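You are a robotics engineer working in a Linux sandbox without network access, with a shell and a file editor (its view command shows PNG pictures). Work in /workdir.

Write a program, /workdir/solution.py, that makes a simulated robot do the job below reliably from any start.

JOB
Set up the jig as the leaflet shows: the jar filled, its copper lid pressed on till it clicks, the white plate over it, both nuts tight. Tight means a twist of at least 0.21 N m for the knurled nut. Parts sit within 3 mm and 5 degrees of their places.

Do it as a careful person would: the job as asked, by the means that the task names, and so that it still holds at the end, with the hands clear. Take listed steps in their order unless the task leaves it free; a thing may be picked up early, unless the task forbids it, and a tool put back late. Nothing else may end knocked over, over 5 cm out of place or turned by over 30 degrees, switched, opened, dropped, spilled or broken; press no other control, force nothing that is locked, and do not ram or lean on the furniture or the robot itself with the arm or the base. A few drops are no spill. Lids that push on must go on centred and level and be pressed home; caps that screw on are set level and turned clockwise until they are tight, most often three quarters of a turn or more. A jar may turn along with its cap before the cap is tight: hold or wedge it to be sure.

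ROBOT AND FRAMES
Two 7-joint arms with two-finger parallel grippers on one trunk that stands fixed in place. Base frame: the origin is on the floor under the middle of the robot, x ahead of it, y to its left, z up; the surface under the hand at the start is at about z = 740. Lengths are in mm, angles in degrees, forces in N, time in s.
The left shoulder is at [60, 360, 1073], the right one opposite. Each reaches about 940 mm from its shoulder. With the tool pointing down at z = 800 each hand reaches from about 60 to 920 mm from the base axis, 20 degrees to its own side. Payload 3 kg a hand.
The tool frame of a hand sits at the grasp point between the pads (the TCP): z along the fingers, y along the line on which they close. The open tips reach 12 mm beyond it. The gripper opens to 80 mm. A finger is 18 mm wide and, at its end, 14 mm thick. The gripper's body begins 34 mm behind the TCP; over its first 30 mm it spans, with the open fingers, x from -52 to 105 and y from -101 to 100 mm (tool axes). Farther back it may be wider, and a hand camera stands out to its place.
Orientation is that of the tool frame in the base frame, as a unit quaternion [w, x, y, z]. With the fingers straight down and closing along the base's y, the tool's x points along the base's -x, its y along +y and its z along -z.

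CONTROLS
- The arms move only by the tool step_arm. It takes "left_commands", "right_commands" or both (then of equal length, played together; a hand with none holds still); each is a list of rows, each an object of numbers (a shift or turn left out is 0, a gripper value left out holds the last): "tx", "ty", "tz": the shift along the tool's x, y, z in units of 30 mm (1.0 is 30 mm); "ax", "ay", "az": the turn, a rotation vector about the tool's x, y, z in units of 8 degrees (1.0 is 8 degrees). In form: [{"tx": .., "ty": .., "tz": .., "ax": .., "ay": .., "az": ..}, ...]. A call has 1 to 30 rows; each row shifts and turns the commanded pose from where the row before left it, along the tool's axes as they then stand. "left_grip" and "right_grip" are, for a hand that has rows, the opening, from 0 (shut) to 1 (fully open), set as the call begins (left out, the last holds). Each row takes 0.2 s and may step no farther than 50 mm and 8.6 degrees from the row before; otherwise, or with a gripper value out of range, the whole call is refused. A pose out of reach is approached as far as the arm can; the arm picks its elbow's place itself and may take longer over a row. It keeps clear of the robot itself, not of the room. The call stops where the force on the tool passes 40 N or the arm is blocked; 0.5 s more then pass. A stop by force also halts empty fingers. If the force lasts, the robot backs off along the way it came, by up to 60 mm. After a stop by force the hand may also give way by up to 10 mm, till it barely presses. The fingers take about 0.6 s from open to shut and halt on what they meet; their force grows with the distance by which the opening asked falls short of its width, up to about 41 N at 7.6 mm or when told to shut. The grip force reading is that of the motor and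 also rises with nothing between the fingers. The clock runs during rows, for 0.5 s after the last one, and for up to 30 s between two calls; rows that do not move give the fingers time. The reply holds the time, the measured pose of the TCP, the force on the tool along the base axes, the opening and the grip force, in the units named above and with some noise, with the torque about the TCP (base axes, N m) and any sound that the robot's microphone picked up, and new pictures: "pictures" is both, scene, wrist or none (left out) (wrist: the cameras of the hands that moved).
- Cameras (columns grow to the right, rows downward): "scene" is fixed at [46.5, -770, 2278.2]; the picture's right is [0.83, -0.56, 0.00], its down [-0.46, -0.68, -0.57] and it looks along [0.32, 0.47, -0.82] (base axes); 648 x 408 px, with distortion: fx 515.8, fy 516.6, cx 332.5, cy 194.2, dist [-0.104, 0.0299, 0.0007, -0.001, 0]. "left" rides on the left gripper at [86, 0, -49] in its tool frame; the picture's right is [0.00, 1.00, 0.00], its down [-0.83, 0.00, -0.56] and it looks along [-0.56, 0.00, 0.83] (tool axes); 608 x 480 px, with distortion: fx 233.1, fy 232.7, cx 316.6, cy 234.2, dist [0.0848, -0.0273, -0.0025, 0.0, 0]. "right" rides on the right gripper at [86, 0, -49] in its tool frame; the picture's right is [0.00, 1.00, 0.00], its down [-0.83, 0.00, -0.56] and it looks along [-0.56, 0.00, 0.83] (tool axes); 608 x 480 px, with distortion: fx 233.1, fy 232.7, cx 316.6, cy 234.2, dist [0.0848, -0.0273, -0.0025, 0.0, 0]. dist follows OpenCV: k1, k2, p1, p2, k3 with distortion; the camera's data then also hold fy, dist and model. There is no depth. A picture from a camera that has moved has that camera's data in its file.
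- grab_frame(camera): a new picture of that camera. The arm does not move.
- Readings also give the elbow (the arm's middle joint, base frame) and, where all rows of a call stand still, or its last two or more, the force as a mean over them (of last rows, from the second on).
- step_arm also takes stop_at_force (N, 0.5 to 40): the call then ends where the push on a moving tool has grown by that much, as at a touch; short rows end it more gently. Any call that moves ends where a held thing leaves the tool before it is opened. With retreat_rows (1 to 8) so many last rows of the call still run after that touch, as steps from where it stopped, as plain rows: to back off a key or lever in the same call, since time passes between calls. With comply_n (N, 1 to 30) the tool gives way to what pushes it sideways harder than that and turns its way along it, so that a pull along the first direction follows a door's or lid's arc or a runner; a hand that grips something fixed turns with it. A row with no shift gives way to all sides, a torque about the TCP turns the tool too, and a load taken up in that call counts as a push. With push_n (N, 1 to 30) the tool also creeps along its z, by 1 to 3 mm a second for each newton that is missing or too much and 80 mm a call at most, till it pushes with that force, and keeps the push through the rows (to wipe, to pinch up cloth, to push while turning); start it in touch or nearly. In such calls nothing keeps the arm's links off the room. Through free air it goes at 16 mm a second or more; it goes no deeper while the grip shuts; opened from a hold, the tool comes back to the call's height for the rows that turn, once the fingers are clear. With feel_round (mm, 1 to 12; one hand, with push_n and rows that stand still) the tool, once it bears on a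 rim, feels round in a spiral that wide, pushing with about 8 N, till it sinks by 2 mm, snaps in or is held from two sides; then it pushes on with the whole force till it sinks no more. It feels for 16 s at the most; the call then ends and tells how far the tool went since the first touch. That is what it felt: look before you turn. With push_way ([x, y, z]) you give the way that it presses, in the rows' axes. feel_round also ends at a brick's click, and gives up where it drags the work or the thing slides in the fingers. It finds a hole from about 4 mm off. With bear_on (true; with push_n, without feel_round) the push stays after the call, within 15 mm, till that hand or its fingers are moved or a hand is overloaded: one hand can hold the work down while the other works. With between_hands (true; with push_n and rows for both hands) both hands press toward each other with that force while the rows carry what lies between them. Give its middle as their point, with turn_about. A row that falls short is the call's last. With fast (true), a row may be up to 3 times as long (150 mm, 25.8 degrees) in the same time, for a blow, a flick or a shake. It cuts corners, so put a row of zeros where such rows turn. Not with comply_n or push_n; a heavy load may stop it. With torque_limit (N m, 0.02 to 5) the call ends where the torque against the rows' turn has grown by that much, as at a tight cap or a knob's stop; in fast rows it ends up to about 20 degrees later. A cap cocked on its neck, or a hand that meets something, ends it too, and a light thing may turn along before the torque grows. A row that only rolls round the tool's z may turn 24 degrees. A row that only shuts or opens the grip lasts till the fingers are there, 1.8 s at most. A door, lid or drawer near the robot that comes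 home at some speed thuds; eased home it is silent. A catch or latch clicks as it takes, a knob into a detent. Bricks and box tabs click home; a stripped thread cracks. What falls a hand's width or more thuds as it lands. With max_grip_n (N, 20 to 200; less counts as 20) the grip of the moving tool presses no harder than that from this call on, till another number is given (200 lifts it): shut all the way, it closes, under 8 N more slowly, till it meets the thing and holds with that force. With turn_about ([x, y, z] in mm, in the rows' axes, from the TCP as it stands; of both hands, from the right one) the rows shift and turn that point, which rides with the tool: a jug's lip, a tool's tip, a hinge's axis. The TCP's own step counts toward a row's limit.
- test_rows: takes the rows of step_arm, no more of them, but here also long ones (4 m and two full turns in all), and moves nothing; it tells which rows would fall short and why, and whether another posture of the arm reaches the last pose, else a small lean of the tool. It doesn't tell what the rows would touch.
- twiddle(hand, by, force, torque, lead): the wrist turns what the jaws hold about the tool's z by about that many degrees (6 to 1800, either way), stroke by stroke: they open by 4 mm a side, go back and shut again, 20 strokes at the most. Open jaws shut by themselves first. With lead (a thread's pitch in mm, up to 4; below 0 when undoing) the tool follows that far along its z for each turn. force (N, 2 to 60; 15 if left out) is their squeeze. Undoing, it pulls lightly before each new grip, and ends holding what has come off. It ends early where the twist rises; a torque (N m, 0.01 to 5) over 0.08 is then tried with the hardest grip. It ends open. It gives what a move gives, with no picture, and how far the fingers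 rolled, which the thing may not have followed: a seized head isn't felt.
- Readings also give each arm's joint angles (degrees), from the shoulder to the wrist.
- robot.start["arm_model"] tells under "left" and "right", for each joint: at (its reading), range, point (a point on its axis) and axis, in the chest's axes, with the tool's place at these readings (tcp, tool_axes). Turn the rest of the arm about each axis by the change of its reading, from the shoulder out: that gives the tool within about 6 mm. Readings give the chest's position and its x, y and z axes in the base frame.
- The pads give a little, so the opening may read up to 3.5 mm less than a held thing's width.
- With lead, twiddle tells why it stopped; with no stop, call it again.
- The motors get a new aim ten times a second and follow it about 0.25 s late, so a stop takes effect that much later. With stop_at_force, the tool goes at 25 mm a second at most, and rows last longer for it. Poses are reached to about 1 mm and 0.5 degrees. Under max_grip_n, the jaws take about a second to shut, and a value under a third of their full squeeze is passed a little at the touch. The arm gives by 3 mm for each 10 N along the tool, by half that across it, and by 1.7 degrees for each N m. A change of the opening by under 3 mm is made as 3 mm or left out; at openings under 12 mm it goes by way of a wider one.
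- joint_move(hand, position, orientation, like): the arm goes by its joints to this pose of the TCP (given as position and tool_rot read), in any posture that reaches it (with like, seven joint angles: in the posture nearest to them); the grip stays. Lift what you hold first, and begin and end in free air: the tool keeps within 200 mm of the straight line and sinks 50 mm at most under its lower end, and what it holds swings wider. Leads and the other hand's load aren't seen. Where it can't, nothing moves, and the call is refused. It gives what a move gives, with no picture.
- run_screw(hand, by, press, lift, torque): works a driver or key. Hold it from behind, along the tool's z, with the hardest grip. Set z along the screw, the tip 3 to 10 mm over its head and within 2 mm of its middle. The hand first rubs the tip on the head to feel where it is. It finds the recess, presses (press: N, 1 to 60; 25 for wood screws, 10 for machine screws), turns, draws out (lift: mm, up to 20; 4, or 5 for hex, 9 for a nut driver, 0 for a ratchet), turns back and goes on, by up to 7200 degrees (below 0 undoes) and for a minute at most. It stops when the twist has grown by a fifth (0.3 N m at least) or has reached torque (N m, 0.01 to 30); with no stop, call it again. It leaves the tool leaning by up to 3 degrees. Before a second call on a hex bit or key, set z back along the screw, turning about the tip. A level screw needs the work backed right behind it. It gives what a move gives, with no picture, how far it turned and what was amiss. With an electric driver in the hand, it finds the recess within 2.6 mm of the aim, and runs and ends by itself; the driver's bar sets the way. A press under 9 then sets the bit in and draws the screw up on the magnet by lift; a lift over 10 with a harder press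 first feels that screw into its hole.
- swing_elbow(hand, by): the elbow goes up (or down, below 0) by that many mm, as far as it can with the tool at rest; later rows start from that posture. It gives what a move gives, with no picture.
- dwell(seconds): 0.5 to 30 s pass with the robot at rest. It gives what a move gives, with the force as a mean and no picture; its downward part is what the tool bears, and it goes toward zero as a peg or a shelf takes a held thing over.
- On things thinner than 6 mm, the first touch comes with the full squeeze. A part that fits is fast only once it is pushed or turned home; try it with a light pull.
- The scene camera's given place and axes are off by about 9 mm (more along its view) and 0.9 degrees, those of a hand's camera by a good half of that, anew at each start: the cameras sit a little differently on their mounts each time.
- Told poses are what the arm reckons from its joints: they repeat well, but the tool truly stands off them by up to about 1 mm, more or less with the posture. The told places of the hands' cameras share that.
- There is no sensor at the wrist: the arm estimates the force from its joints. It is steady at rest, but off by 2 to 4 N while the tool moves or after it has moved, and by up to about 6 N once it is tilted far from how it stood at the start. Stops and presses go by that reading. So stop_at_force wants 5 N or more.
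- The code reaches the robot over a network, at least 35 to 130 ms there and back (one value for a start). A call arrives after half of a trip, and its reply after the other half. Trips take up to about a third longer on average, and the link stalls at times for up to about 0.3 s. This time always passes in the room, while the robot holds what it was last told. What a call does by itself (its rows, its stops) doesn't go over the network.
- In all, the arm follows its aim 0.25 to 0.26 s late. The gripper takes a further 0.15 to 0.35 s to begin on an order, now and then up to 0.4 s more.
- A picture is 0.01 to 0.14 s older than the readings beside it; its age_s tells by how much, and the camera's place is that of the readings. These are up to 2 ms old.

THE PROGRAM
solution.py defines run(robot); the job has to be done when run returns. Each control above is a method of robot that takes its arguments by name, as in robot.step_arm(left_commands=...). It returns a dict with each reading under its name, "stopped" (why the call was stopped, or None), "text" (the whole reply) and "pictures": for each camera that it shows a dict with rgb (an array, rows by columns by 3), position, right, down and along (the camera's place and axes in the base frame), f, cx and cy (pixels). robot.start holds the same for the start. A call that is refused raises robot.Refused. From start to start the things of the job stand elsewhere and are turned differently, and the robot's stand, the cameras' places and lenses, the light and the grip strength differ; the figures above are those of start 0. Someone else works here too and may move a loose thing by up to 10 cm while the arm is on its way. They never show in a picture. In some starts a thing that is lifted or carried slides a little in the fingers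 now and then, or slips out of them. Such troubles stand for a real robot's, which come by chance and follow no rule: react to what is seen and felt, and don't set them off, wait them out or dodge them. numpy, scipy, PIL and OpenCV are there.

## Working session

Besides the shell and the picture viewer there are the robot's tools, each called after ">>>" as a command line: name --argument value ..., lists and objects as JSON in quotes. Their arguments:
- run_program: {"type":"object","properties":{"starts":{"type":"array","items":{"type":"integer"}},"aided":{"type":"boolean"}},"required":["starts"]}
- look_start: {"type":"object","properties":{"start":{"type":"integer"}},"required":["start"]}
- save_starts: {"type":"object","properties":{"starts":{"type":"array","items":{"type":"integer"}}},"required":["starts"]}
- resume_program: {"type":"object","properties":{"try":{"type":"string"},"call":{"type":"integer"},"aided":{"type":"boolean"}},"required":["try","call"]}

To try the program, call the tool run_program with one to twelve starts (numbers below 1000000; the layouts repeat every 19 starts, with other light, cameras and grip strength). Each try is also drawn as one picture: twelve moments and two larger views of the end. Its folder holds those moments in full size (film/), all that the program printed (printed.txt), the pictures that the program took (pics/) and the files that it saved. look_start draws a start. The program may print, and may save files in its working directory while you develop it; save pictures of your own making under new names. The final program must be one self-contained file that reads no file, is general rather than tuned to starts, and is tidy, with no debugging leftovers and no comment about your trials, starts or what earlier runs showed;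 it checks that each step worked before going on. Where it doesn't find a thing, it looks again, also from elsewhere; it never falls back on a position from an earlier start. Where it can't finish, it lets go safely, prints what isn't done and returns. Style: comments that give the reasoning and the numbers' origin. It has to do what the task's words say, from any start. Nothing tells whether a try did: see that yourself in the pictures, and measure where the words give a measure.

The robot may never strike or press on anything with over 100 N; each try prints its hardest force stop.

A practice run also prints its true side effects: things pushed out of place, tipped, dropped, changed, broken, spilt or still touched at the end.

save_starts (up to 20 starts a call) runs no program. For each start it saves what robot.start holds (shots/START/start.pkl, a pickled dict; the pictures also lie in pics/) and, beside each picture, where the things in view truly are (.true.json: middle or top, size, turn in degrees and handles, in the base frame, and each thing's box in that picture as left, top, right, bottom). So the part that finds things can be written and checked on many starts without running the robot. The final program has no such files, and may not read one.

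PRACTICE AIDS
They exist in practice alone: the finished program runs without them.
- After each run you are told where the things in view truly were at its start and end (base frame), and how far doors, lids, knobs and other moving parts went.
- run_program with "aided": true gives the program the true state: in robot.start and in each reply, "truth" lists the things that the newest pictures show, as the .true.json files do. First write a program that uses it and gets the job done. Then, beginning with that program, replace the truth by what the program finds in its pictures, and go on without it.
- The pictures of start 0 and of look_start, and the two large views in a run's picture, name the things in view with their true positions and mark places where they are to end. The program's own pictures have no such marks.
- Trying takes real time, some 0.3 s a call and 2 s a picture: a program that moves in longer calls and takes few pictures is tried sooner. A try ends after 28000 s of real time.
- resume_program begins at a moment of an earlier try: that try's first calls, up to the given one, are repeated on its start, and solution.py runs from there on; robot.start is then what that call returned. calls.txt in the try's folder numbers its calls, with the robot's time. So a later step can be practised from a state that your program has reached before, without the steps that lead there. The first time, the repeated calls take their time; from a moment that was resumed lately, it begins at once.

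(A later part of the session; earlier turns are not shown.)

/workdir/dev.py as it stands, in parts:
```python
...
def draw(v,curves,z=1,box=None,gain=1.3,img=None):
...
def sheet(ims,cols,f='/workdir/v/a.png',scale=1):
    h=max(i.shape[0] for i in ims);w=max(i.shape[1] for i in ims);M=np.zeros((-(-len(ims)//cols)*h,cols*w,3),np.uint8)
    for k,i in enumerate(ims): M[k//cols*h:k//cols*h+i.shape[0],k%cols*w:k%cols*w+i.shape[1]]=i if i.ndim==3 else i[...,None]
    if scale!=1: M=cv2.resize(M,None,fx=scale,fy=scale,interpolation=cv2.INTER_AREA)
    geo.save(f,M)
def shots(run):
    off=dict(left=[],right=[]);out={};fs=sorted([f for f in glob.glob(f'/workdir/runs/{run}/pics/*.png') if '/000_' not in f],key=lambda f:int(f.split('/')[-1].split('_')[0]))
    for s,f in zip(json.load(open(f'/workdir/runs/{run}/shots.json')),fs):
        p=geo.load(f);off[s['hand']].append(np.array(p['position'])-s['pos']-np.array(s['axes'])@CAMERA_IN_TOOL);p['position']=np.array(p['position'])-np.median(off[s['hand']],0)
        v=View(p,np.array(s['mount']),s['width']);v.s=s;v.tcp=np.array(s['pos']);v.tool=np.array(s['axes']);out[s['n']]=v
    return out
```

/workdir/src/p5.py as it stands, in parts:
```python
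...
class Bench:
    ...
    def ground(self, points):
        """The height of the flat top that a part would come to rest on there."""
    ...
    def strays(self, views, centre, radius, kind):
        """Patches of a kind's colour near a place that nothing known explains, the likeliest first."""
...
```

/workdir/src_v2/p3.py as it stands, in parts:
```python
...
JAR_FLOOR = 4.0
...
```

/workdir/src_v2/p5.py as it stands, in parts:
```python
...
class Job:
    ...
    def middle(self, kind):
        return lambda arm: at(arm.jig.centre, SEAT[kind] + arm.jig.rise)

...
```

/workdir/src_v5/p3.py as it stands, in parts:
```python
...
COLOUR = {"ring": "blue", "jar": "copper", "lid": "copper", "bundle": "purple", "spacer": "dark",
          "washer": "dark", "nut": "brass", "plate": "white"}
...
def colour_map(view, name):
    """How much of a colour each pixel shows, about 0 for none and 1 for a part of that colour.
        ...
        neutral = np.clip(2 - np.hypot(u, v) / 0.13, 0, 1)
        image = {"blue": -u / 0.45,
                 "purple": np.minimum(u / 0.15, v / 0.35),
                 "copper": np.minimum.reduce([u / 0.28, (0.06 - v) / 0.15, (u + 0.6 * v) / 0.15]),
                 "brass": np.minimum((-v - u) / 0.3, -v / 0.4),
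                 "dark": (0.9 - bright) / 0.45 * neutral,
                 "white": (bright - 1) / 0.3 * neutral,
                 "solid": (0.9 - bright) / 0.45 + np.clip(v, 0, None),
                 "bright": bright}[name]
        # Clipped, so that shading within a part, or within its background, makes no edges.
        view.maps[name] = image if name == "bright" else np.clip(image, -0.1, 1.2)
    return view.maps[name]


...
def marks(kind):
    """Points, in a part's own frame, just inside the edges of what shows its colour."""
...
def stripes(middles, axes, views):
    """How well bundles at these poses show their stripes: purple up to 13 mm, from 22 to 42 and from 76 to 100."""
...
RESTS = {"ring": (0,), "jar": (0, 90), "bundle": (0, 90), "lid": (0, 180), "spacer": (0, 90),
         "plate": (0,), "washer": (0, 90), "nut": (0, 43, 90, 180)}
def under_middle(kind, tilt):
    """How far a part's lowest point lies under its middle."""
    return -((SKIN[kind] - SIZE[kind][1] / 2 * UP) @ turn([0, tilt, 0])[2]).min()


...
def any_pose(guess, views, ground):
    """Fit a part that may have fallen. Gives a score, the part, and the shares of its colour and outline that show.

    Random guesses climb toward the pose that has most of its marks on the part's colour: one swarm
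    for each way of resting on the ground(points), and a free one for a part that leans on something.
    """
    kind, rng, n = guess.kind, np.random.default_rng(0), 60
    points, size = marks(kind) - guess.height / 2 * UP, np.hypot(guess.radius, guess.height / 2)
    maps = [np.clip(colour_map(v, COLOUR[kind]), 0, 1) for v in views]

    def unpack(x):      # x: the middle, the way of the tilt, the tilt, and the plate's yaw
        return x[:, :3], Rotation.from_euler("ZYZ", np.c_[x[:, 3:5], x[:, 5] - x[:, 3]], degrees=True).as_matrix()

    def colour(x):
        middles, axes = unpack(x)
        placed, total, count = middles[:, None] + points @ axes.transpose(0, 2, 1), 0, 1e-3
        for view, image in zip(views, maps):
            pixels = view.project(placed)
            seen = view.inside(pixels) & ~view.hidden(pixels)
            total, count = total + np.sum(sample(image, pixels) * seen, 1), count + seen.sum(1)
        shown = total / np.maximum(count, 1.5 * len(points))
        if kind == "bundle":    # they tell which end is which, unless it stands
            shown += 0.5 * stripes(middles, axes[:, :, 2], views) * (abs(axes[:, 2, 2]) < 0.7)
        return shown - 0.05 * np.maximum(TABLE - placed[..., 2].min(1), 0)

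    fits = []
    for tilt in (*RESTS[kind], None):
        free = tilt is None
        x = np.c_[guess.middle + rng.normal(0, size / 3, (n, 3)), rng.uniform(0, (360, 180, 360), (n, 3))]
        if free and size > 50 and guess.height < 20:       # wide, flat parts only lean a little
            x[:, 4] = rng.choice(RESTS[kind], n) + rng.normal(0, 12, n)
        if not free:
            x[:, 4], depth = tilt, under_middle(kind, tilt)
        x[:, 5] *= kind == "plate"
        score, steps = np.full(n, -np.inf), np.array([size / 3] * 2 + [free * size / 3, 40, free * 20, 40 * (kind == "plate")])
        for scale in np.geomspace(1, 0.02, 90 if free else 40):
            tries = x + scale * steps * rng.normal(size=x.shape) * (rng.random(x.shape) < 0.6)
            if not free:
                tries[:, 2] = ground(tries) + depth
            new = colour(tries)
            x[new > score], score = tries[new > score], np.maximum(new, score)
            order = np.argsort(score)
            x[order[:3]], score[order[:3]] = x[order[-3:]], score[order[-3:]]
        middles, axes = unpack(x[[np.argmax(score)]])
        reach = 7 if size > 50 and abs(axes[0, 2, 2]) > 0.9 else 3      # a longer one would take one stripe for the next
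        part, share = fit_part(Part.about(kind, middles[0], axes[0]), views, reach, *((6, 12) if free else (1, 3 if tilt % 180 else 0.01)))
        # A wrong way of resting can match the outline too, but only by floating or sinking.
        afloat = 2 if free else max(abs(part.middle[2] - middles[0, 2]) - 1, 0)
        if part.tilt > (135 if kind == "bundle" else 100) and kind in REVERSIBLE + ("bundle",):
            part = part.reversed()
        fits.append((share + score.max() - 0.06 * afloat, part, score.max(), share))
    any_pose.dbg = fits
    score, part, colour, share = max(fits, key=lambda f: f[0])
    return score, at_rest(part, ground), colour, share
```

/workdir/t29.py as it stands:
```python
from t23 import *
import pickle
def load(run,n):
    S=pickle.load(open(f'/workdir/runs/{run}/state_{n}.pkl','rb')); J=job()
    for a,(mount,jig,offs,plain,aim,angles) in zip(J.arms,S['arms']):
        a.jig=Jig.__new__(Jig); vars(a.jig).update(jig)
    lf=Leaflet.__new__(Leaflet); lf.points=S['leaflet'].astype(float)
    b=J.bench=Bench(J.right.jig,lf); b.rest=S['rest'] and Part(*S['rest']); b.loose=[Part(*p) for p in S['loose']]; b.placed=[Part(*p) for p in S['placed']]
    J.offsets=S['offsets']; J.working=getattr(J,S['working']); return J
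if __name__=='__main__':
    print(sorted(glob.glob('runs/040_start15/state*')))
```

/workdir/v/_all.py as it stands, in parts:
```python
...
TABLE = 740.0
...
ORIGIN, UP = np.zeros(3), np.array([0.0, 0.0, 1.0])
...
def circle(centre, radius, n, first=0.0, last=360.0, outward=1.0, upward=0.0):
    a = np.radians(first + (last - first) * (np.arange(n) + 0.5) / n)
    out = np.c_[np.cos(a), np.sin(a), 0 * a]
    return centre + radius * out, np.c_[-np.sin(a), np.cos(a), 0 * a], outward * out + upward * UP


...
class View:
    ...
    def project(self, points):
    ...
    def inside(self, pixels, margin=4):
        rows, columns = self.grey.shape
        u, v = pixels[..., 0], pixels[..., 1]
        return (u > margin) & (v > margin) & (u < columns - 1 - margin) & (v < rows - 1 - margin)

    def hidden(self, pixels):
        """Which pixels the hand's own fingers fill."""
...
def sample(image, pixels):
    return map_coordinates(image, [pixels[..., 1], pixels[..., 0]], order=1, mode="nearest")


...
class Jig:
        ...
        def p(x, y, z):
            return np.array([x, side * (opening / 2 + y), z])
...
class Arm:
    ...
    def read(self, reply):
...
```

```bash
cd /workdir; for s in 3 5 12 14; do echo "## $s"; grep -v "look [012]" runs/042_start$s/log.txt | cut -c1-190 | awk '/survey/{n++; if(n>2) next} {print}' | awk '!(/TRUE/ && $0==prev){print} /TRUE/{prev=$0}' | head -42; done
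```

```text
## 3
38 == the ring
38 plan ring at (835, -143) tilt 0 cost 0.6 right yaw 75 lean 0 [ 0.  61.4 17.8] [740.4  50.2 752.1] 75 [0. 0. 1.]
51 grip 10.7 [ 775.9 -127.5  757.9] [ 1.4  0.3 -1.5]
51 way 36 top 10 high rows 0
52 INJECT ring 15 36 [ 676.7 -114.7  777.7]
53 SLIP ring 16.6 [649.3 -83.9 777.7] left the tool
54 PRINT the ring: the ring slipped from the fingers; looking again
78 stray ring at (652, -96) z768.9 t6 spot 0.86 colour 1.00 share 0.80 | 0:0.91 6:1.67
      TRUE [(652, -96, 768, 6)]
94 stray spacer at (729, -198) z752.5 t0 spot 0.69 colour 0.73 share 0.24 | 0:0.97 90:0.92 7:0.95
110 stray spacer at (729, -63) z756.2 t32 spot 0.59 colour 1.00 share 0.32 | 0:1.16 90:1.13 32:1.20
126 stray spacer at (661, -63) z752.1 t56 spot 0.58 colour 0.95 share 0.23 | 0:0.76 90:0.94 56:1.06
126 survey [649.3 -83.9 786.7] ['plate at (619, -278) z759 t0', 'nut at (771, -252) z749 t0', 'washer at (730, -200) z744 t0', 'spacer at (570, -84) z753 t0', 'ring at (652, -96) z769 t6'] {
126 plan ring at (652, -96) tilt 6 cost 0.5 left yaw -62 lean 0 [  0.  -61.4  17.8] [740.3  50.8 751.5] -68 [0. 0. 1.]
136 grip 10.4 [ 599.  -123.5  784.9] [0.  0.3 1.3]
136 way 18 top 12 high rows 0
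138 INHAND ring [741.   51.  777.4] seen [-0.2 -0.9 -0. ] 0.7 0.82 true off [ 0.  -0.  -0.4] tilt 1
143 touch [684.2  26.6 771.2] 0.6 [ 1.1 -1.5  1.9]
144 released 20.5
148 confirm ring [-0.2  0.   0.7] 0.0 0.68 2
      TRUE [(740, 50, 761, 0)]
148 == the jar
148 plan jar at (791, 254) tilt 0 cost 0.5 left yaw -60 lean 0 [  0.  -53.5 134. ] [740.1  50.8 755.5] -59 [0. 0. 1.]
161 grip 2.1 [743.7 227.1 874.6] [-0.3 -1.6  0.5]
161 way 29 top 0 high rows 0
162 INJECT jar 15 29 [641.7 167.7 767.1]
163 SLIP jar 5.7 [636.3 137.6 783.6] left the tool
164 PRINT the jar: the jar slipped from the fingers; looking again
188 stray jar at (570, 160) z794.4 t90 spot 0.82 colour 0.96 share 0.08 | 0:1.04 90:1.04 92:0.92
      TRUE [(632, 151, 825, 8, -83.0)]
204 stray jar at (605, 240) z812.5 t0 spot 0.42 colour 0.97 share 0.09 | 0:1.07 91:0.98 3:1.02
220 stray jar at (609, 245) z812.5 t0 spot 0.20 colour 0.99 share 0.08 | 0:1.07 89:0.99 126:0.95
      223 ['stopped in row 6 (left hand): the force on the tool passed its limit at 46 N (the readings are from after the stop)']
      227 ['stopped in row 5 (left hand): the force on the tool passed its limit at 44 N (the readings are from after the stop)']
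      231 ['stopped in row 6 (left hand): the force on the tool passed its limit at 40 N (the readings are from after the stop)']
      235 ['stopped in row 6 (left hand): the force on the tool passed its limit at 56 N (the readings are from after the stop)']
236 stray spacer at (676, 97) z755.4 t82 spot 0.57 colour 0.89 share 0.24 | 0:0.88 90:1.00 82:1.02
      TRUE [(636, 142, 825, 6, -80.0)]
252 stray spacer at (778, 152) z764.5 t0 spot 0.52 colour 1.00 share 0.06 | 0:1.06 90:1.04 89:0.99
      TRUE [(635, 141, 825, 7, -79.0)]
269 stray spacer at (682, -30) z764.5 t0 spot 0.48 colour 1.00 share 0.06 | 0:1.06 90:1.06 84:0.88
269 survey [636.3 137.8 854.6] ['lid at (608, 241) z747 t0', 'bundle at (716, 381) z795 t0', 'spacer at (570, -84) z753 t0'] {'jar': 1, 'spacer': 1}
## 5
38 == the ring
38 plan ring at (809, -205) tilt 0 cost 0.7 right yaw 68 lean 0 [ 0.  61.4 17.8] [739.6  50.2 751.5] 68 [0. 0. 1.]
51 grip 10.8 [ 752.5 -181.2  758.7] [ 0.7  0.6 -1.6]
51 way 35 top 11 high rows 0
52 INJECT ring 16 35 [ 652.9 -108.7  779.1]
53 SLIP ring 15.9 [635.4 -70.9 777.7] left the tool
54 PRINT the ring: the ring slipped from the fingers; looking again
78 stray ring at (648, -103) z771.2 t3 spot 0.84 colour 0.99 share 0.78 | 0:0.82 3:1.65
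      TRUE [(648, -103, 771, 4)]
94 stray spacer at (702, -245) z752.5 t0 spot 0.77 colour 0.70 share 0.24 | 0:0.94 90:0.82 5:0.92
110 stray spacer at (677, -5) z761.7 t90 spot 0.60 colour 1.00 share 0.06 | 0:1.05 90:1.06 64:1.03
126 stray spacer at (728, -63) z751.6 t27 spot 0.59 colour 1.00 share 0.32 | 0:1.14 90:1.14 27:1.20
126 survey [635.4 -70.9 786.7] ['plate at (615, -253) z759 t0', 'washer at (695, -334) z744 t0', 'washer at (703, -244) z744 t0', 'spacer at (614, -95) z753 t0', 'ring at (648, -103) z771 t3
126 plan ring at (648, -103) tilt 3 cost 0.9 right yaw 67 lean 3 [ 0.  61.4 18.3] [739.6  50.2 751.5] 68 [0. 0. 1.]
140 grip 11.0 [591.9 -78.  778.7] [ 2.2 -0.4 -2.4]
140 way 19 top 10 high rows 0
142 INHAND ring [739.9  50.4 777.3] seen [ 0.9  1.  -0.1] 0.6 0.7 true off [ 0.6  0.1 -0.3] tilt 1
146 touch [683.9  73.5 770.1] -0.1 [-0.5  0.   0.8]
147 released 20.0
151 confirm ring [0.5 0.2 0.6] 0.0 0.6 2
      TRUE [(741, 50, 761, 0)]
151 == the jar
151 plan jar at (794, 260) tilt 0 cost 0.7 left yaw -52 lean 0 [  0.  -53.5 134. ] [740.6  50.3 755.5] -75 [0. 0. 1.]
160 grip 2.1 [751.5 226.8 874.3] [0.  0.1 1.3]
160 way 23 top 0 high rows 0
161 INJECT jar 12 23 [852.8 130.8 779.7]
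162 SLIP jar 6.0 [840.8  86.1 782.7] left the tool
163 PRINT the jar: the jar slipped from the fingers; looking again
187 stray jar at (846, 117) z811.0 t0 spot 0.70 colour 0.75 share 0.20 | 0:0.95 91:0.77 8:0.82
      TRUE [(855, 121, 818, 8, -80.0)]
203 stray jar at (623, 210) z812.5 t0 spot 0.37 colour 0.97 share 0.11 | 0:1.08 89:0.88 2:0.93
      206 ['stopped in row 5 (left hand): the force on the tool passed its limit at 40 N (the readings are from after the stop)']
      210 ['stopped in row 5 (left hand): the force on the tool passed its limit at 44 N (the readings are from after the stop)']
      214 ['stopped in row 4 (left hand): the force on the tool passed its limit at 40 N (the readings are from after the stop)']
218 stray spacer at (893, 163) z749.7 t90 spot 0.56 colour 0.60 share 0.26 | 0:0.78 90:0.86 99:0.76
      TRUE [(860, 112, 818, 8, -79.0)]
233 stray spacer at (695, 167) z764.5 t0 spot 0.55 colour 0.91 share 0.17 | 0:1.08 90:1.07 44:1.02
      240 ['stopped in row 5 (left hand): the force on the tool passed its limit at 40 N (the readings are from after the stop)']
      244 ['stopped in row 5 (left hand): the force on the tool passed its limit at 43 N (the readings are from after the stop)']
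249 stray spacer at (831, 54) z749.7 t90 spot 0.49 colour 0.71 share 0.19 | 0:0.86 90:0.90 62:0.84
      TRUE [(871, 112, 817, 7, -77.0)]
249 survey [841.1  86.1 853.7] ['lid at (621, 214) z747 t0'] {'jar': 1, 'spacer': 1}
## 12
38 == the ring
38 plan ring at (912, -180) tilt 0 cost 4.7 right yaw 60 lean 25 [ 0.  61.4 20.7] [739.7  50.2 751.5] 45 [0. 0. 1.]
48 grip 10.9 [ 859.4 -148.6  760.6] [ 0.7 -0.7  2.5]
48 way 41 top 11 high rows 0
49 INJECT ring 29 41 [624.1 -29.8 765.6]
50 SLIP ring 15.8 [630.1   9.4 765.7] left the tool
51 PRINT the ring: the ring slipped from the fingers; looking again
75 stray ring at (622, -21) z759.8 t8 spot 0.96 colour 0.99 share 0.79 | 0:1.28 8:1.66
      TRUE [(622, -21, 758, 8)]
75 survey [630.1   9.3 774.7] ['lid at (624, 213) z747 t0', 'plate at (587, -247) z758 t0', 'nut at (748, -229) z749 t0', 'washer at (684, -244) z744 t0', 'spacer at (743, -126) z753 t0', 's
75 plan ring at (622, -21) tilt 8 cost 0.4 right yaw 71 lean 0 [ 0.  61.4 17.8] [739.7  50.2 751.5] 68 [0. 0. 1.]
82 PRINT the ring: the ring at (622, -21) is not where it was; looking again
106 stray ring at (609, 6) z756.4 t5 spot 0.97 colour 0.99 share 0.85 | 0:1.37 5:1.72
      TRUE [(609, 6, 756, 6)]
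106 survey [622.  -20.9 759.8] ['lid at (624, 213) z747 t0', 'plate at (587, -247) z758 t0', 'nut at (748, -229) z749 t0', 'washer at (684, -244) z744 t0', 'spacer at (743, -126) z753 t0', '
106 plan ring at (609, 6) tilt 5 cost 0.5 right yaw 90 lean 0 [ 0.  61.4 17.8] [739.7  50.2 751.5] 90 [0. 0. 1.]
120 grip 11.0 [547.    7.5 759. ] [0.5 2.6 0.3]
120 way 12 top 0 high rows 0
122 INHAND ring [739.4  50.8 776.3] seen [-0.2  1.   0.5] 0.5 0.77 true off [-0.8  0.4  0.7] tilt 0
124 touch [679.1  51.1 770.7] 1.1 [ 0.7 -1.7  1.2]
125 released 20.0
129 confirm ring [0.1 0.8 0.7] 0.0 0.65 2
      TRUE [(741, 50, 761, 0)]
129 == the jar
129 plan jar at (805, 259) tilt 0 cost 0.8 left yaw -52 lean -0 [  0.  -53.5 134. ] [740.   50.5 755.5] -78 [0. 0. 1.]
142 grip 1.7 [762.1 225.8 875.6] [ 0.2  0.2 -0.5]
142 way 21 top 0 high rows 0
143 INJECT jar 13 21 [832.3 106.7 783.4]
144 SLIP jar 7.4 [798.6  80.9 783.1] left the tool
145 PRINT the jar: the jar slipped from the fingers; looking again
154 confirm jar [ 0.7  0.2 -0.3] 0.0 0.23 4
      TRUE [(842, 99, 827, 25, -76.0)]
177 stray jar at (625, 210) z812.9 t0 spot 0.74 colour 0.98 share 0.06 | 0:1.04 89:0.76 2:1.04
193 stray jar at (810, 86) z823.0 t0 spot 0.56 colour 0.67 share 0.11 | 0:0.78 91:0.70 3:0.69
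209 stray jar at (625, 215) z812.9 t0 spot 0.43 colour 1.00 share 0.04 | 0:1.04 89:0.83 3:1.02
235 stray jar at (810, 87) z823.0 t0 spot 0.69 colour 0.67 share 0.14 | 0:0.81 90:0.68 8:0.68
251 stray jar at (625, 213) z812.9 t0 spot 0.62 colour 0.98 share 0.06 | 0:1.04 91:0.78 2:0.99
267 stray jar at (626, 212) z812.9 t0 spot 0.56 colour 0.98 share 0.07 | 0:1.06 90:0.82 8:1.00
291 stray jar at (616, 210) z822.2 t5 spot 0.43 colour 1.00 share 0.18 | 0:1.03 89:0.82 5:1.06
307 stray jar at (655, 189) z708.6 t146 spot 0.42 colour 0.95 share 0.07 | 0:0.78 90:0.73 146:0.90
321 UNWIND [-47.1, 67.0, 90.1, 97.6, -67.4, 87.0, -129.8]
324 UNWOUND [-20.9, 8.1, 5.9, 105.2, -1.3, 66.5, -14.4]
## 14
38 == the ring
38 plan ring at (889, -193) tilt 0 cost 2.3 right yaw 75 lean 10 [ 0.  61.4 19.3] [739.8  50.2 751.9] 75 [0. 0. 1.]
47 grip 10.9 [ 830.  -177.7  759.3] [-0.3 -0.9 -0.2]
47 way 40 top 10 high rows 0
48 INJECT ring 12 40 [ 761.2 -184.6  777.5]
49 SLIP ring 15.8 [ 726.3 -163.1  777.1] left the tool
50 PRINT the ring: the ring slipped from the fingers; looking again
74 stray ring at (756, -182) z762.2 t12 spot 0.90 colour 0.99 share 0.75 | 0:1.16 12:1.62
      TRUE [(755, -182, 762, 12)]
90 stray spacer at (646, -354) z752.5 t0 spot 0.78 colour 0.69 share 0.30 | 0:0.98 90:0.89 4:0.95
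106 stray spacer at (649, -141) z752.5 t0 spot 0.68 colour 1.00 share 0.90 | 0:1.90 90:1.20 0:1.77
122 stray spacer at (746, -221) z749.7 t90 spot 0.62 colour 0.73 share 0.12 | 0:0.78 90:0.85 96:0.77
122 survey [ 726.3 -163.1  786.1] ['plate at (579, -177) z759 t0', 'nut at (733, -197) z749 t0', 'nut at (861, -332) z749 t0', 'washer at (646, -353) z744 t0', 'washer at (714, -255) z744 t0
122 plan ring at (756, -182) tilt 12 cost 0.7 right yaw 55 lean 0 [ 0.  61.4 17.8] [739.8  50.2 751.9] 68 [0. 0. 1.]
132 grip 10.6 [ 707.8 -148.7  783. ] [-0.1  1.2 -1. ]
132 way 31 top 22 high rows 0
135 INHAND ring [740.1  50.6 776.8] seen [-0.3  1.  -0.7] 0.1 0.71 true off [ 0.3  0.2 -0.8] tilt 0
140 touch [684.6  73.7 769.4] 0.2 [-2.1  0.5 -0.8]
141 released 20.5
145 confirm ring [ 0.6 -0.2  0.4] 0.0 0.59 2
      TRUE [(741, 50, 761, 0)]
145 == the jar
145 plan jar at (834, 283) tilt 0 cost 0.7 left yaw -68 lean -0 [  0.  -53.5 134. ] [740.9  50.9 755.7] -64 [0. 0. 1.]
157 grip 1.7 [784.1 261.6 875.2] [ 0.2 -0.8  1.1]
157 way 24 top 0 high rows 0
158 INJECT jar 16 24 [821.1 109.4 784.4]
159 SLIP jar 7.6 [793.3  79.1 784.3] left the tool
160 PRINT the jar: the jar slipped from the fingers; looking again
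169 confirm jar [ 0.6  0.2 -0.2] 0.0 0.19 4
      TRUE [(791, 84, 841, 0, -86.0)]
192 stray jar at (857, 109) z794.4 t90 spot 0.54 colour 0.77 share 0.12 | 0:0.75 89:0.89 61:0.80
208 stray jar at (699, 294) z822.6 t11 spot 0.36 colour 1.00 share 0.19 | 0:1.03 90:0.83 11:1.07
225 stray spacer at (635, -138) z758.5 t80 spot 0.61 colour 0.96 share 0.13 | 0:0.79 90:0.83 80:0.97
241 stray spacer at (649, -141) z752.5 t0 spot 0.53 colour 1.00 share 0.82 | 0:1.82 90:1.09 0:1.70
257 stray spacer at (669, -65) z764.5 t0 spot 0.51 colour 0.89 share 0.15 | 0:1.04 90:0.76 82:0.94
257 survey [793.   79.4 855.3] ['lid at (681, 299) z747 t0', 'spacer at (649, -140) z753 t0'] {'jar': 1, 'spacer': 1}
282 stray jar at (858, 107) z794.4 t90 spot 0.25 colour 0.77 share 0.13 | 0:0.77 89:0.90 67:0.75
299 stray spacer at (703, -140) z752.5 t0 spot 0.68 colour 0.98 share 1.00 | 0:1.98 90:1.21 1:1.86
332 stray jar at (832, 143) z794.4 t90 spot 0.59 colour 0.80 share 0.09 | 0:0.77 90:0.89 66:0.82
366 stray jar at (694, 297) z821.8 t8 spot 0.41 colour 0.98 share 0.20 | 0:1.04 91:0.84 8:1.07
382 stray jar at (680, 300) z812.5 t0 spot 0.39 colour 0.98 share 0.09 | 0:1.07 90:0.82 13:0.97
396 stray jar at (796, 82) z823.0 t0 spot 0.28 colour 0.80 share 0.15 | 0:0.95 89:0.92 30:0.90
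```

View /workdir/runs/042_start3/film.png

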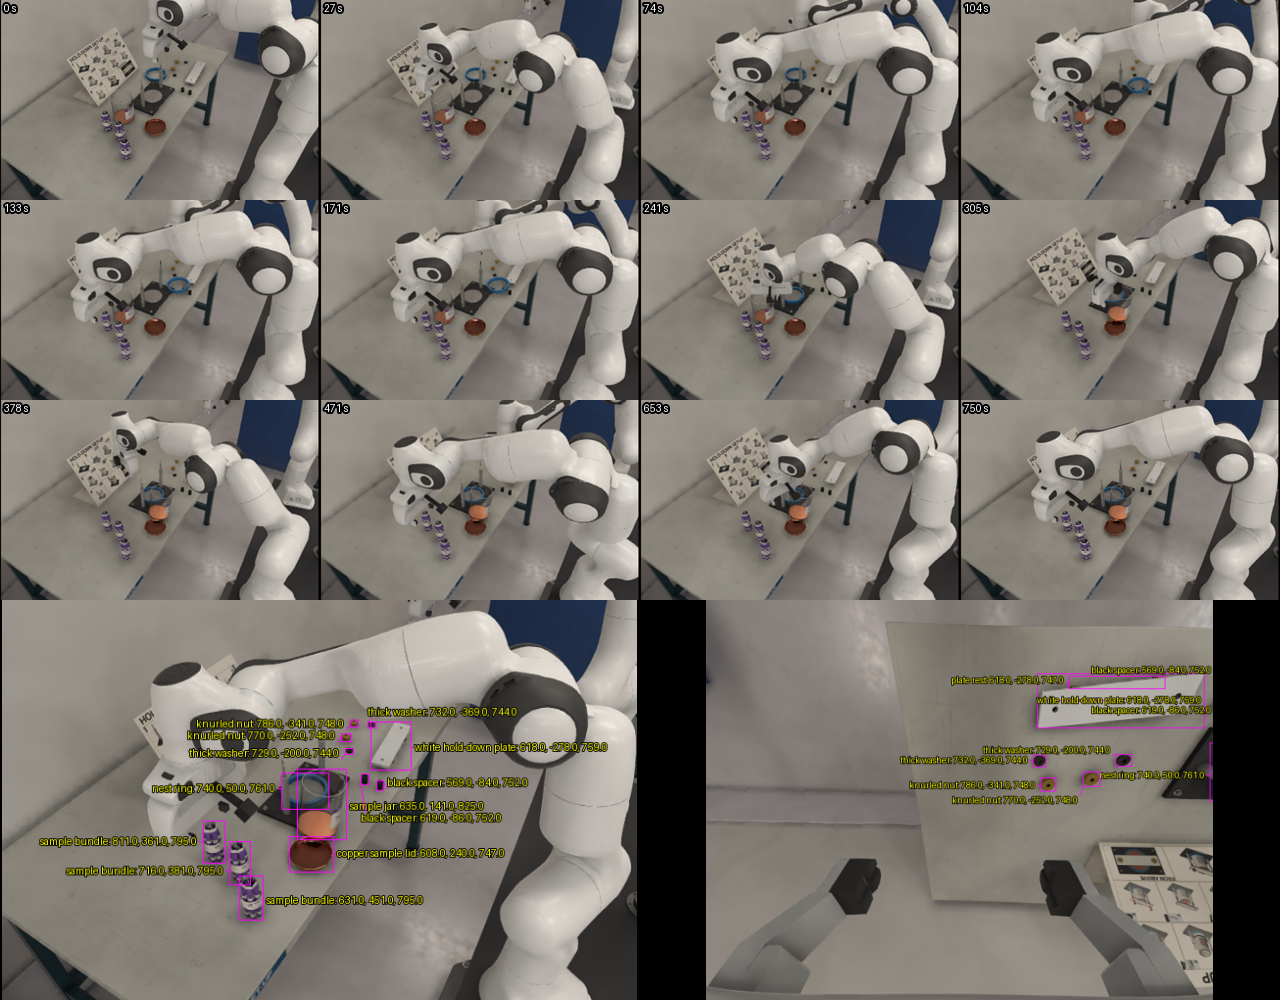

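```bash
cd /workdir && python - <<'E'
import glob,re,collections
C=collections.Counter();S=collections.Counter()
for f in sorted(glob.glob('runs/*/log.txt')):
    L=open(f).read().split('\n'); kind=None; inj=False
    for l in L:
        m=re.match(r'\d+ plan (\w+)',l)
        if m: kind=m.group(1)
        if re.match(r'\d+ grip ',l): C[kind]+=1; inj=False
        if 'INJECT' in l: inj=True
        if re.match(r'\d+ SLIP',l) and not inj: S[kind]+=1; print(f.split('/')[1],l[:70])
print(C,S)
E
cat > t31.py <<'E'
from dev import *
ims=[]
for run,ns in (('042_start3',(188,)),('042_start5',(187,)),('042_start12',(193,)),('042_start14',(192,))):
    S=shots(run); ks=[k for k in S if k<=ns[0]][-4:]
    for k in ks: ims.append(draw(S[k],[]))
sheet(ims,4,scale=0.55)
E
python t31.py
```

```text
020_start3 64 SLIP ring 0.0 [ 727.5 -169.3  771.4] stopped in row 7 (right hand):
022_start0 283 SLIP washer 0.0 [ 749.7 -134.6  869.9] stopped in row 10 (right ha
022_start11 213 SLIP spacer 0.0 [ 755.9 -101.6  894.7] stopped in row 8 (right han
022_start11 234 SLIP spacer 0.0 [743.4 -85.9 932.7] stopped in row 18 (right hand)
022_start11 281 SLIP spacer 0.0 [ 774.1 -199.3  761.2] stopped in row 11 (right ha
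022_start11 376 SLIP washer 0.0 [ 701.8 -192.6  752.4] stopped in row 5 (right han
022_start12 100 SLIP bundle 34.2 [832.6 145.1 786. ] stopped in row 10 (left hand)
022_start2 137 SLIP bundle 18.6 [658.3 351.9 752.4] stopped in row 4 (left hand):
022_start2 395 SLIP nut 15.4 [ 656.5 -315.4  772.3] stopped in row 12 (right hand
022_start4 172 SLIP bundle 11.7 [762.2 424.9 751.2] stopped in row 5 (left hand):
022_start4 215 SLIP bundle 0.0 [686.  410.1 760.5] stopped in row 5 (left hand): 
022_start6 147 SLIP bundle 27.9 [627.1 388.2 758.7] stopped in row 4 (left hand):
022_start8 199 SLIP spacer 0.0 [ 743.4 -116.1  880.2] stopped in row 7 (right han
023_start2 104 SLIP bundle 12.2 [824.9 233.6 751.6] stopped in row 11 (left hand)
023_start4 185 SLIP bundle 29.6 [631.6 460.7 847.4] stopped in row 6 (left hand):
023_start4 504 SLIP bundle 0.0 [770.7 516.3 753.3] stopped in row 10 (left hand):
025_start4 133 SLIP bundle 0.0 [634.8 399.6 767.6] stopped in row 5 (left hand): 
026_start1 135 SLIP bundle 31.7 [909.4 283.3 753.2] stopped in row 5 (left hand):
026_start2 162 SLIP bundle 27.1 [707.5 451.7 753. ] stopped in row 4 (left hand):
026_start4 403 SLIP nut 0.0 [ 785.7 -220.9  752.1] stopped in row 6 (right hand):
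037_start1 139 SLIP bundle 31.3 [738.4 355.6 764.6] stopped in row 5 (left hand):
037_start2 409 SLIP nut 0.0 [ 809.3 -274.1  763.8] stopped in row 7 (right hand):
037_start2 446 SLIP nut 0.0 [ 774.3 -292.7  767.8] stopped in row 7 (right hand):
037_start8 311 SLIP plate 6.5 [611.3 -67.3 795.9] stopped in row 8 (left hand): 
040_start16 139 SLIP spacer 0.0 [614.5 -85.  764.2] stopped in row 7 (right hand):
040_start16 626 SLIP nut 0.0 [ 639.8 -445.9  781.8] stopped in row 30 (right hand)
Counter({'bundle': 136, 'spacer': 66, None: 64, 'washer': 64, 'nut': 64, 'ring': 57, 'jar': 50, 'lid': 34, 'plate': 27}) Counter({'bundle': 12, 'spacer': 5, 'nut': 5, 'washer': 2, 'ring': 1, 'plate': 1})
```

View /workdir/v/a.png

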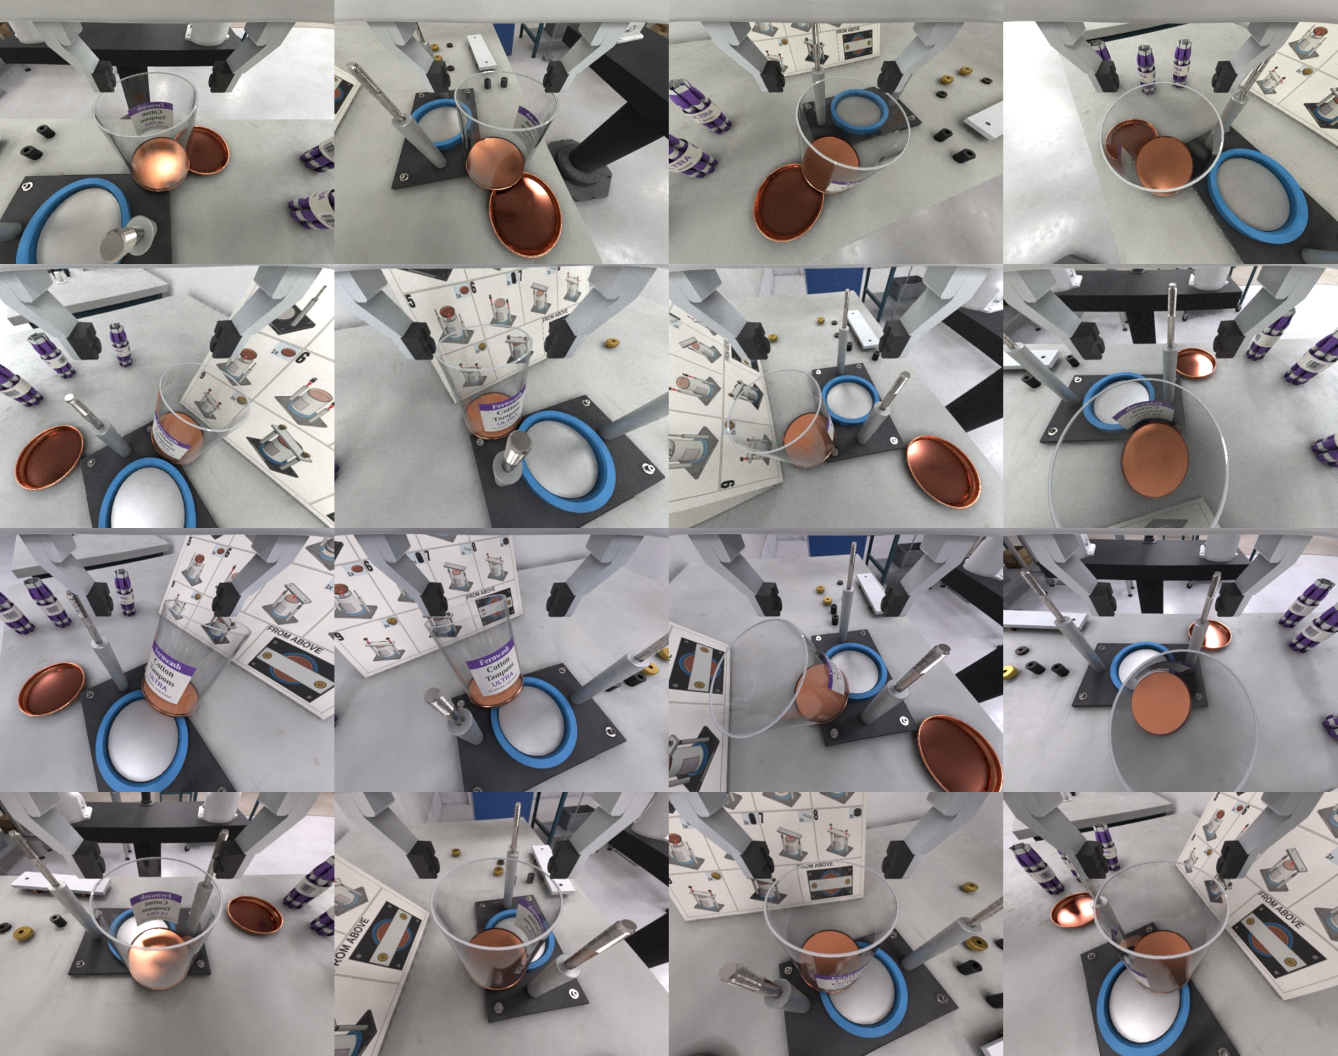

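```bash
cd /workdir && python - <<'E'
p3=open('src/p3.py').read()
old='''                 "bright": bright}[name]
'''
new='''                 "glint": cv2.GaussianBlur(cv2.dilate(np.clip((bright - cv2.medianBlur(bright, 5)) / 0.05, 0, 1), None), (0, 0), 2),
                 "bright": bright}[name]
'''
assert old in p3
p3=p3.replace(old,new)
old=p3[p3.index("    kind, rng, n = guess.kind"):p3.index("        reach = 7 if size > 50")]
new='''    kind, rng, n = guess.kind, np.random.default_rng(0), 60
    points, size = marks(kind) - guess.height / 2 * UP, np.hypot(guess.radius, guess.height / 2)
    lever = guess.height / 2 - JAR_FLOOR if kind == "jar" else 0    # the jar is swung about its floor, where its colour is

    def unpack(x):      # x: the place, the way of the tilt, the tilt, and the plate's yaw
        axes = Rotation.from_euler("ZYZ", np.c_[x[:, 3:5], x[:, 5] - x[:, 3]], degrees=True).as_matrix()
        return x[:, :3] + lever * axes[:, :, 2], axes

    def colour(x):
        middles, axes = unpack(x)

        def showing(name, points):
            placed, total, count = middles[:, None] + points @ axes.transpose(0, 2, 1), 0, 1e-3
            for view in views:
                pixels = view.project(placed)
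                seen = view.inside(pixels) & ~view.hidden(pixels)
                total, count = total + np.sum(np.clip(sample(colour_map(view, name), pixels), 0, 1) * seen, 1), count + seen.sum(1)
            return total / np.maximum(count, 1.5 * len(points))

        shown = showing(COLOUR[kind], points)
        if kind == "bundle":    # they tell which end is which, unless it stands
            shown += 0.5 * stripes(middles, axes[:, :, 2], views) * (abs(axes[:, 2, 2]) < 0.7)
        if kind == "jar":       # the floor tells its place but hardly its tilt: that takes the glint of the rim
            shown += (0.6 * showing("glint", circle(guess.height / 2 * UP, guess.radius - 1, 30)[0])
                      - 0.6 * showing("copper", circle(-lever * UP, guess.radius + 4, 16)[0]))
        return shown - 0.05 * np.maximum(TABLE - (middles[:, 2, None] + axes[:, 2] @ points.T).min(1), 0)

    fits = []
    for tilt in (*RESTS[kind], None):
        free = tilt is None
        x = np.c_[guess.middle - lever * UP + rng.normal(0, size / 3, (n, 3)), rng.uniform(0, (360, 180, 360), (n, 3))]
        if free and guess.radius > 50:      # wide parts only lean a little
            x[:, 4] = rng.choice(RESTS[kind] if kind == "lid" else [0], n) + rng.normal(0, 12, n)
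        if not free:
            x[:, 4], depth = tilt, under_middle(kind, tilt) - lever * np.cos(np.radians(tilt))
        x[:, 5] *= kind == "plate"
        score, steps = np.full(n, -np.inf), np.array([size / 3] * 2 + [free * size / 3, 40, free * 20, 40 * (kind == "plate")])
        for scale in np.geomspace(1, 0.02, 90 if free else 40):
            tries = x + scale * steps * rng.normal(size=x.shape) * (rng.random(x.shape) < 0.6)
            if not free:
                tries[:, 2] = ground(tries) + depth
            new = colour(tries)
            x[new > score], score = tries[new > score], np.maximum(new, score)
            order = np.argsort(score)
            x[order[:3]], score[order[:3]] = x[order[-3:]], score[order[-3:]]
        middles, axes = unpack(x[[np.argmax(score)]])
'''
p3=p3.replace(old,new)
open('src/p3.py','w').write(p3)
E
cat > t32.py <<'E'
from t29 import *
for run,n,first,st in (('042_start3',188,172,148),('042_start5',187,171,151),('042_start12',193,161,129),('042_start14',192,176,145),('042_start12',235,219,129)):
    S=shots(run); J=load(run,st); B=J.bench; B.loose=[p for p in B.loose if p.kind!='jar']
    far=[S[k] for k in [k for k in S if k<=first][-4:]]; close=[S[k] for k in [k for k in S if k<=n][-4:]]
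    T=[t for t in close[-1].s['truth'] if t[0]=='sample jar'][0]
    print(run,T,[v.tcp.round() for v in far[:1]+close[:1]])
    for score,g in B.strays(far,far[0].tcp,200,'jar')[:3]:
      for vs in (far,close):
        t=time.time(); sc,part,col,share=any_pose(g,vs,B.ground)
        print('   ',g,round(score,2),'->',part.middle.round(1),round(part.tilt),'col %.2f share %.2f'%(col,share),*(f"{f[1].tilt:.0f}:{f[0]:.2f}" for f in any_pose.dbg),'%.0fs'%(time.time()-t))
E
python t32.py
```

```text
042_start3 ['sample jar', [632.0, 151.0, 825.0], -83.0, 8] [array([744., 227., 874.]), array([640., 161., 929.])]
    jar at (642, 163) 0.7 -> [606.5 245.5 823.4] 2 col 0.97 share 0.22 0:0.94 90:0.79 2:1.07 1s
    jar at (642, 163) 0.7 -> [631.8 150.8 825.9] 8 col 1.15 share 0.62 0:0.90 90:0.74 8:1.65 1s
    jar at (544, 245) 0.58 -> [605.4 244.9 824.6] 2 col 0.97 share 0.22 0:0.94 90:0.79 2:1.06 1s
    jar at (544, 245) 0.58 -> [606.9 241.5 823.3] 0 col 0.92 share 0.19 0:0.90 91:0.69 0:0.99 1s
    jar at (636, 291) 0.37 -> [606.6 245.4 823.5] 2 col 0.97 share 0.22 0:0.94 90:0.82 2:1.07 1s
    jar at (636, 291) 0.37 -> [607.1 241.7 823.4] 0 col 0.92 share 0.20 0:0.90 89:0.70 0:1.00 1s
042_start5 ['sample jar', [855.0, 121.0, 818.0], -80.0, 8] [array([752., 227., 874.]), array([808., 133., 968.])]
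    jar at (846, 121) 0.66 -> [855.2 121.  819.2] 8 col 0.96 share 0.64 0:0.90 90:0.79 8:1.48 1s
    jar at (846, 121) 0.66 -> [845.7 114.6 818.4] 4 col 0.88 share 0.24 0:0.98 90:0.77 4:1.00 1s
    jar at (564, 209) 0.51 -> [634.8 205.9 822.8] 9 col 0.94 share 0.29 0:0.83 90:0.77 9:1.11 1s
    jar at (564, 209) 0.51 -> [629.4 211.7 818.8] 6 col 1.10 share 0.33 0:0.99 91:0.73 6:1.30 1s
    jar at (678, 207) 0.33 -> [636.8 205.4 823.6] 9 col 0.94 share 0.27 0:0.83 90:0.77 9:1.08 1s
    jar at (678, 207) 0.33 -> [633.7 211.6 820.1] 8 col 1.10 share 0.29 0:0.99 90:0.78 8:1.27 1s
042_start12 ['sample jar', [842.0, 99.0, 827.0], -76.0, 25] [array([740.,  49., 990.]), array([796.,  93., 942.])]
    jar at (670, 247) 0.58 -> [623.4 208.1 823.4] 1 col 1.08 share 0.24 0:0.95 90:0.78 1:1.20 1s
    jar at (670, 247) 0.58 -> [637.5 207.5 820.4] 8 col 0.90 share 0.30 0:0.97 90:0.72 8:1.09 1s
    jar at (814, 87) 0.46 -> [840.1  99.6 829.2] 25 col 0.80 share 0.39 0:0.73 91:0.59 25:1.07 1s
    jar at (814, 87) 0.46 -> [841.6  99.3 828.2] 25 col 0.92 share 0.42 0:0.78 89:0.61 25:1.23 1s
    jar at (566, 247) 0.39 -> [627.1 203.3 820.9] 5 col 1.08 share 0.32 0:0.95 91:0.79 5:1.28 1s
    jar at (566, 247) 0.39 -> [639.7 212.4 819.2] 11 col 0.91 share 0.23 0:0.97 89:0.68 11:1.02 1s
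042_start14 ['sample jar', [791.0, 84.0, 841.0], -86.0, 0] [array([740.,  52., 991.]), array([794.,  87., 941.])]
    jar at (800, 86) 0.6 -> [791.3  84.7 842.3] 0 col 1.06 share 0.67 0:0.85 90:0.78 0:1.60 1s
    jar at (800, 86) 0.6 -> [791.1  84.3 842.4] 0 col 0.89 share 0.53 0:0.65 90:0.71 0:1.30 1s
042_start12 ['sample jar', [842.0, 99.0, 827.0], -76.0, 25] [array([ 630.,   50., 1002.]), array([801., 104., 973.])]
    jar at (828, 96) 0.69 -> [836.  101.3 830. ] 24 col 0.89 share 0.37 0:0.77 90:0.80 24:1.14 1s
    jar at (828, 96) 0.69 -> [841.3  99.6 828.6] 25 col 0.95 share 0.39 0:0.76 90:0.60 25:1.22 1s
    jar at (578, 248) 0.61 -> [625.6 205.8 821.8] 3 col 1.08 share 0.27 0:1.01 90:0.72 3:1.23 1s
    jar at (578, 248) 0.61 -> [637.2 208.7 821.6] 7 col 0.91 share 0.28 0:0.91 90:0.73 7:1.06 1s
    jar at (672, 248) 0.58 -> [622.1 202.2 821.2] 7 col 1.09 share 0.24 0:1.01 91:0.74 7:1.21 1s
    jar at (672, 248) 0.58 -> [637.4 208.4 821.8] 7 col 0.90 share 0.27 0:0.91 90:0.73 7:1.06 1s
```

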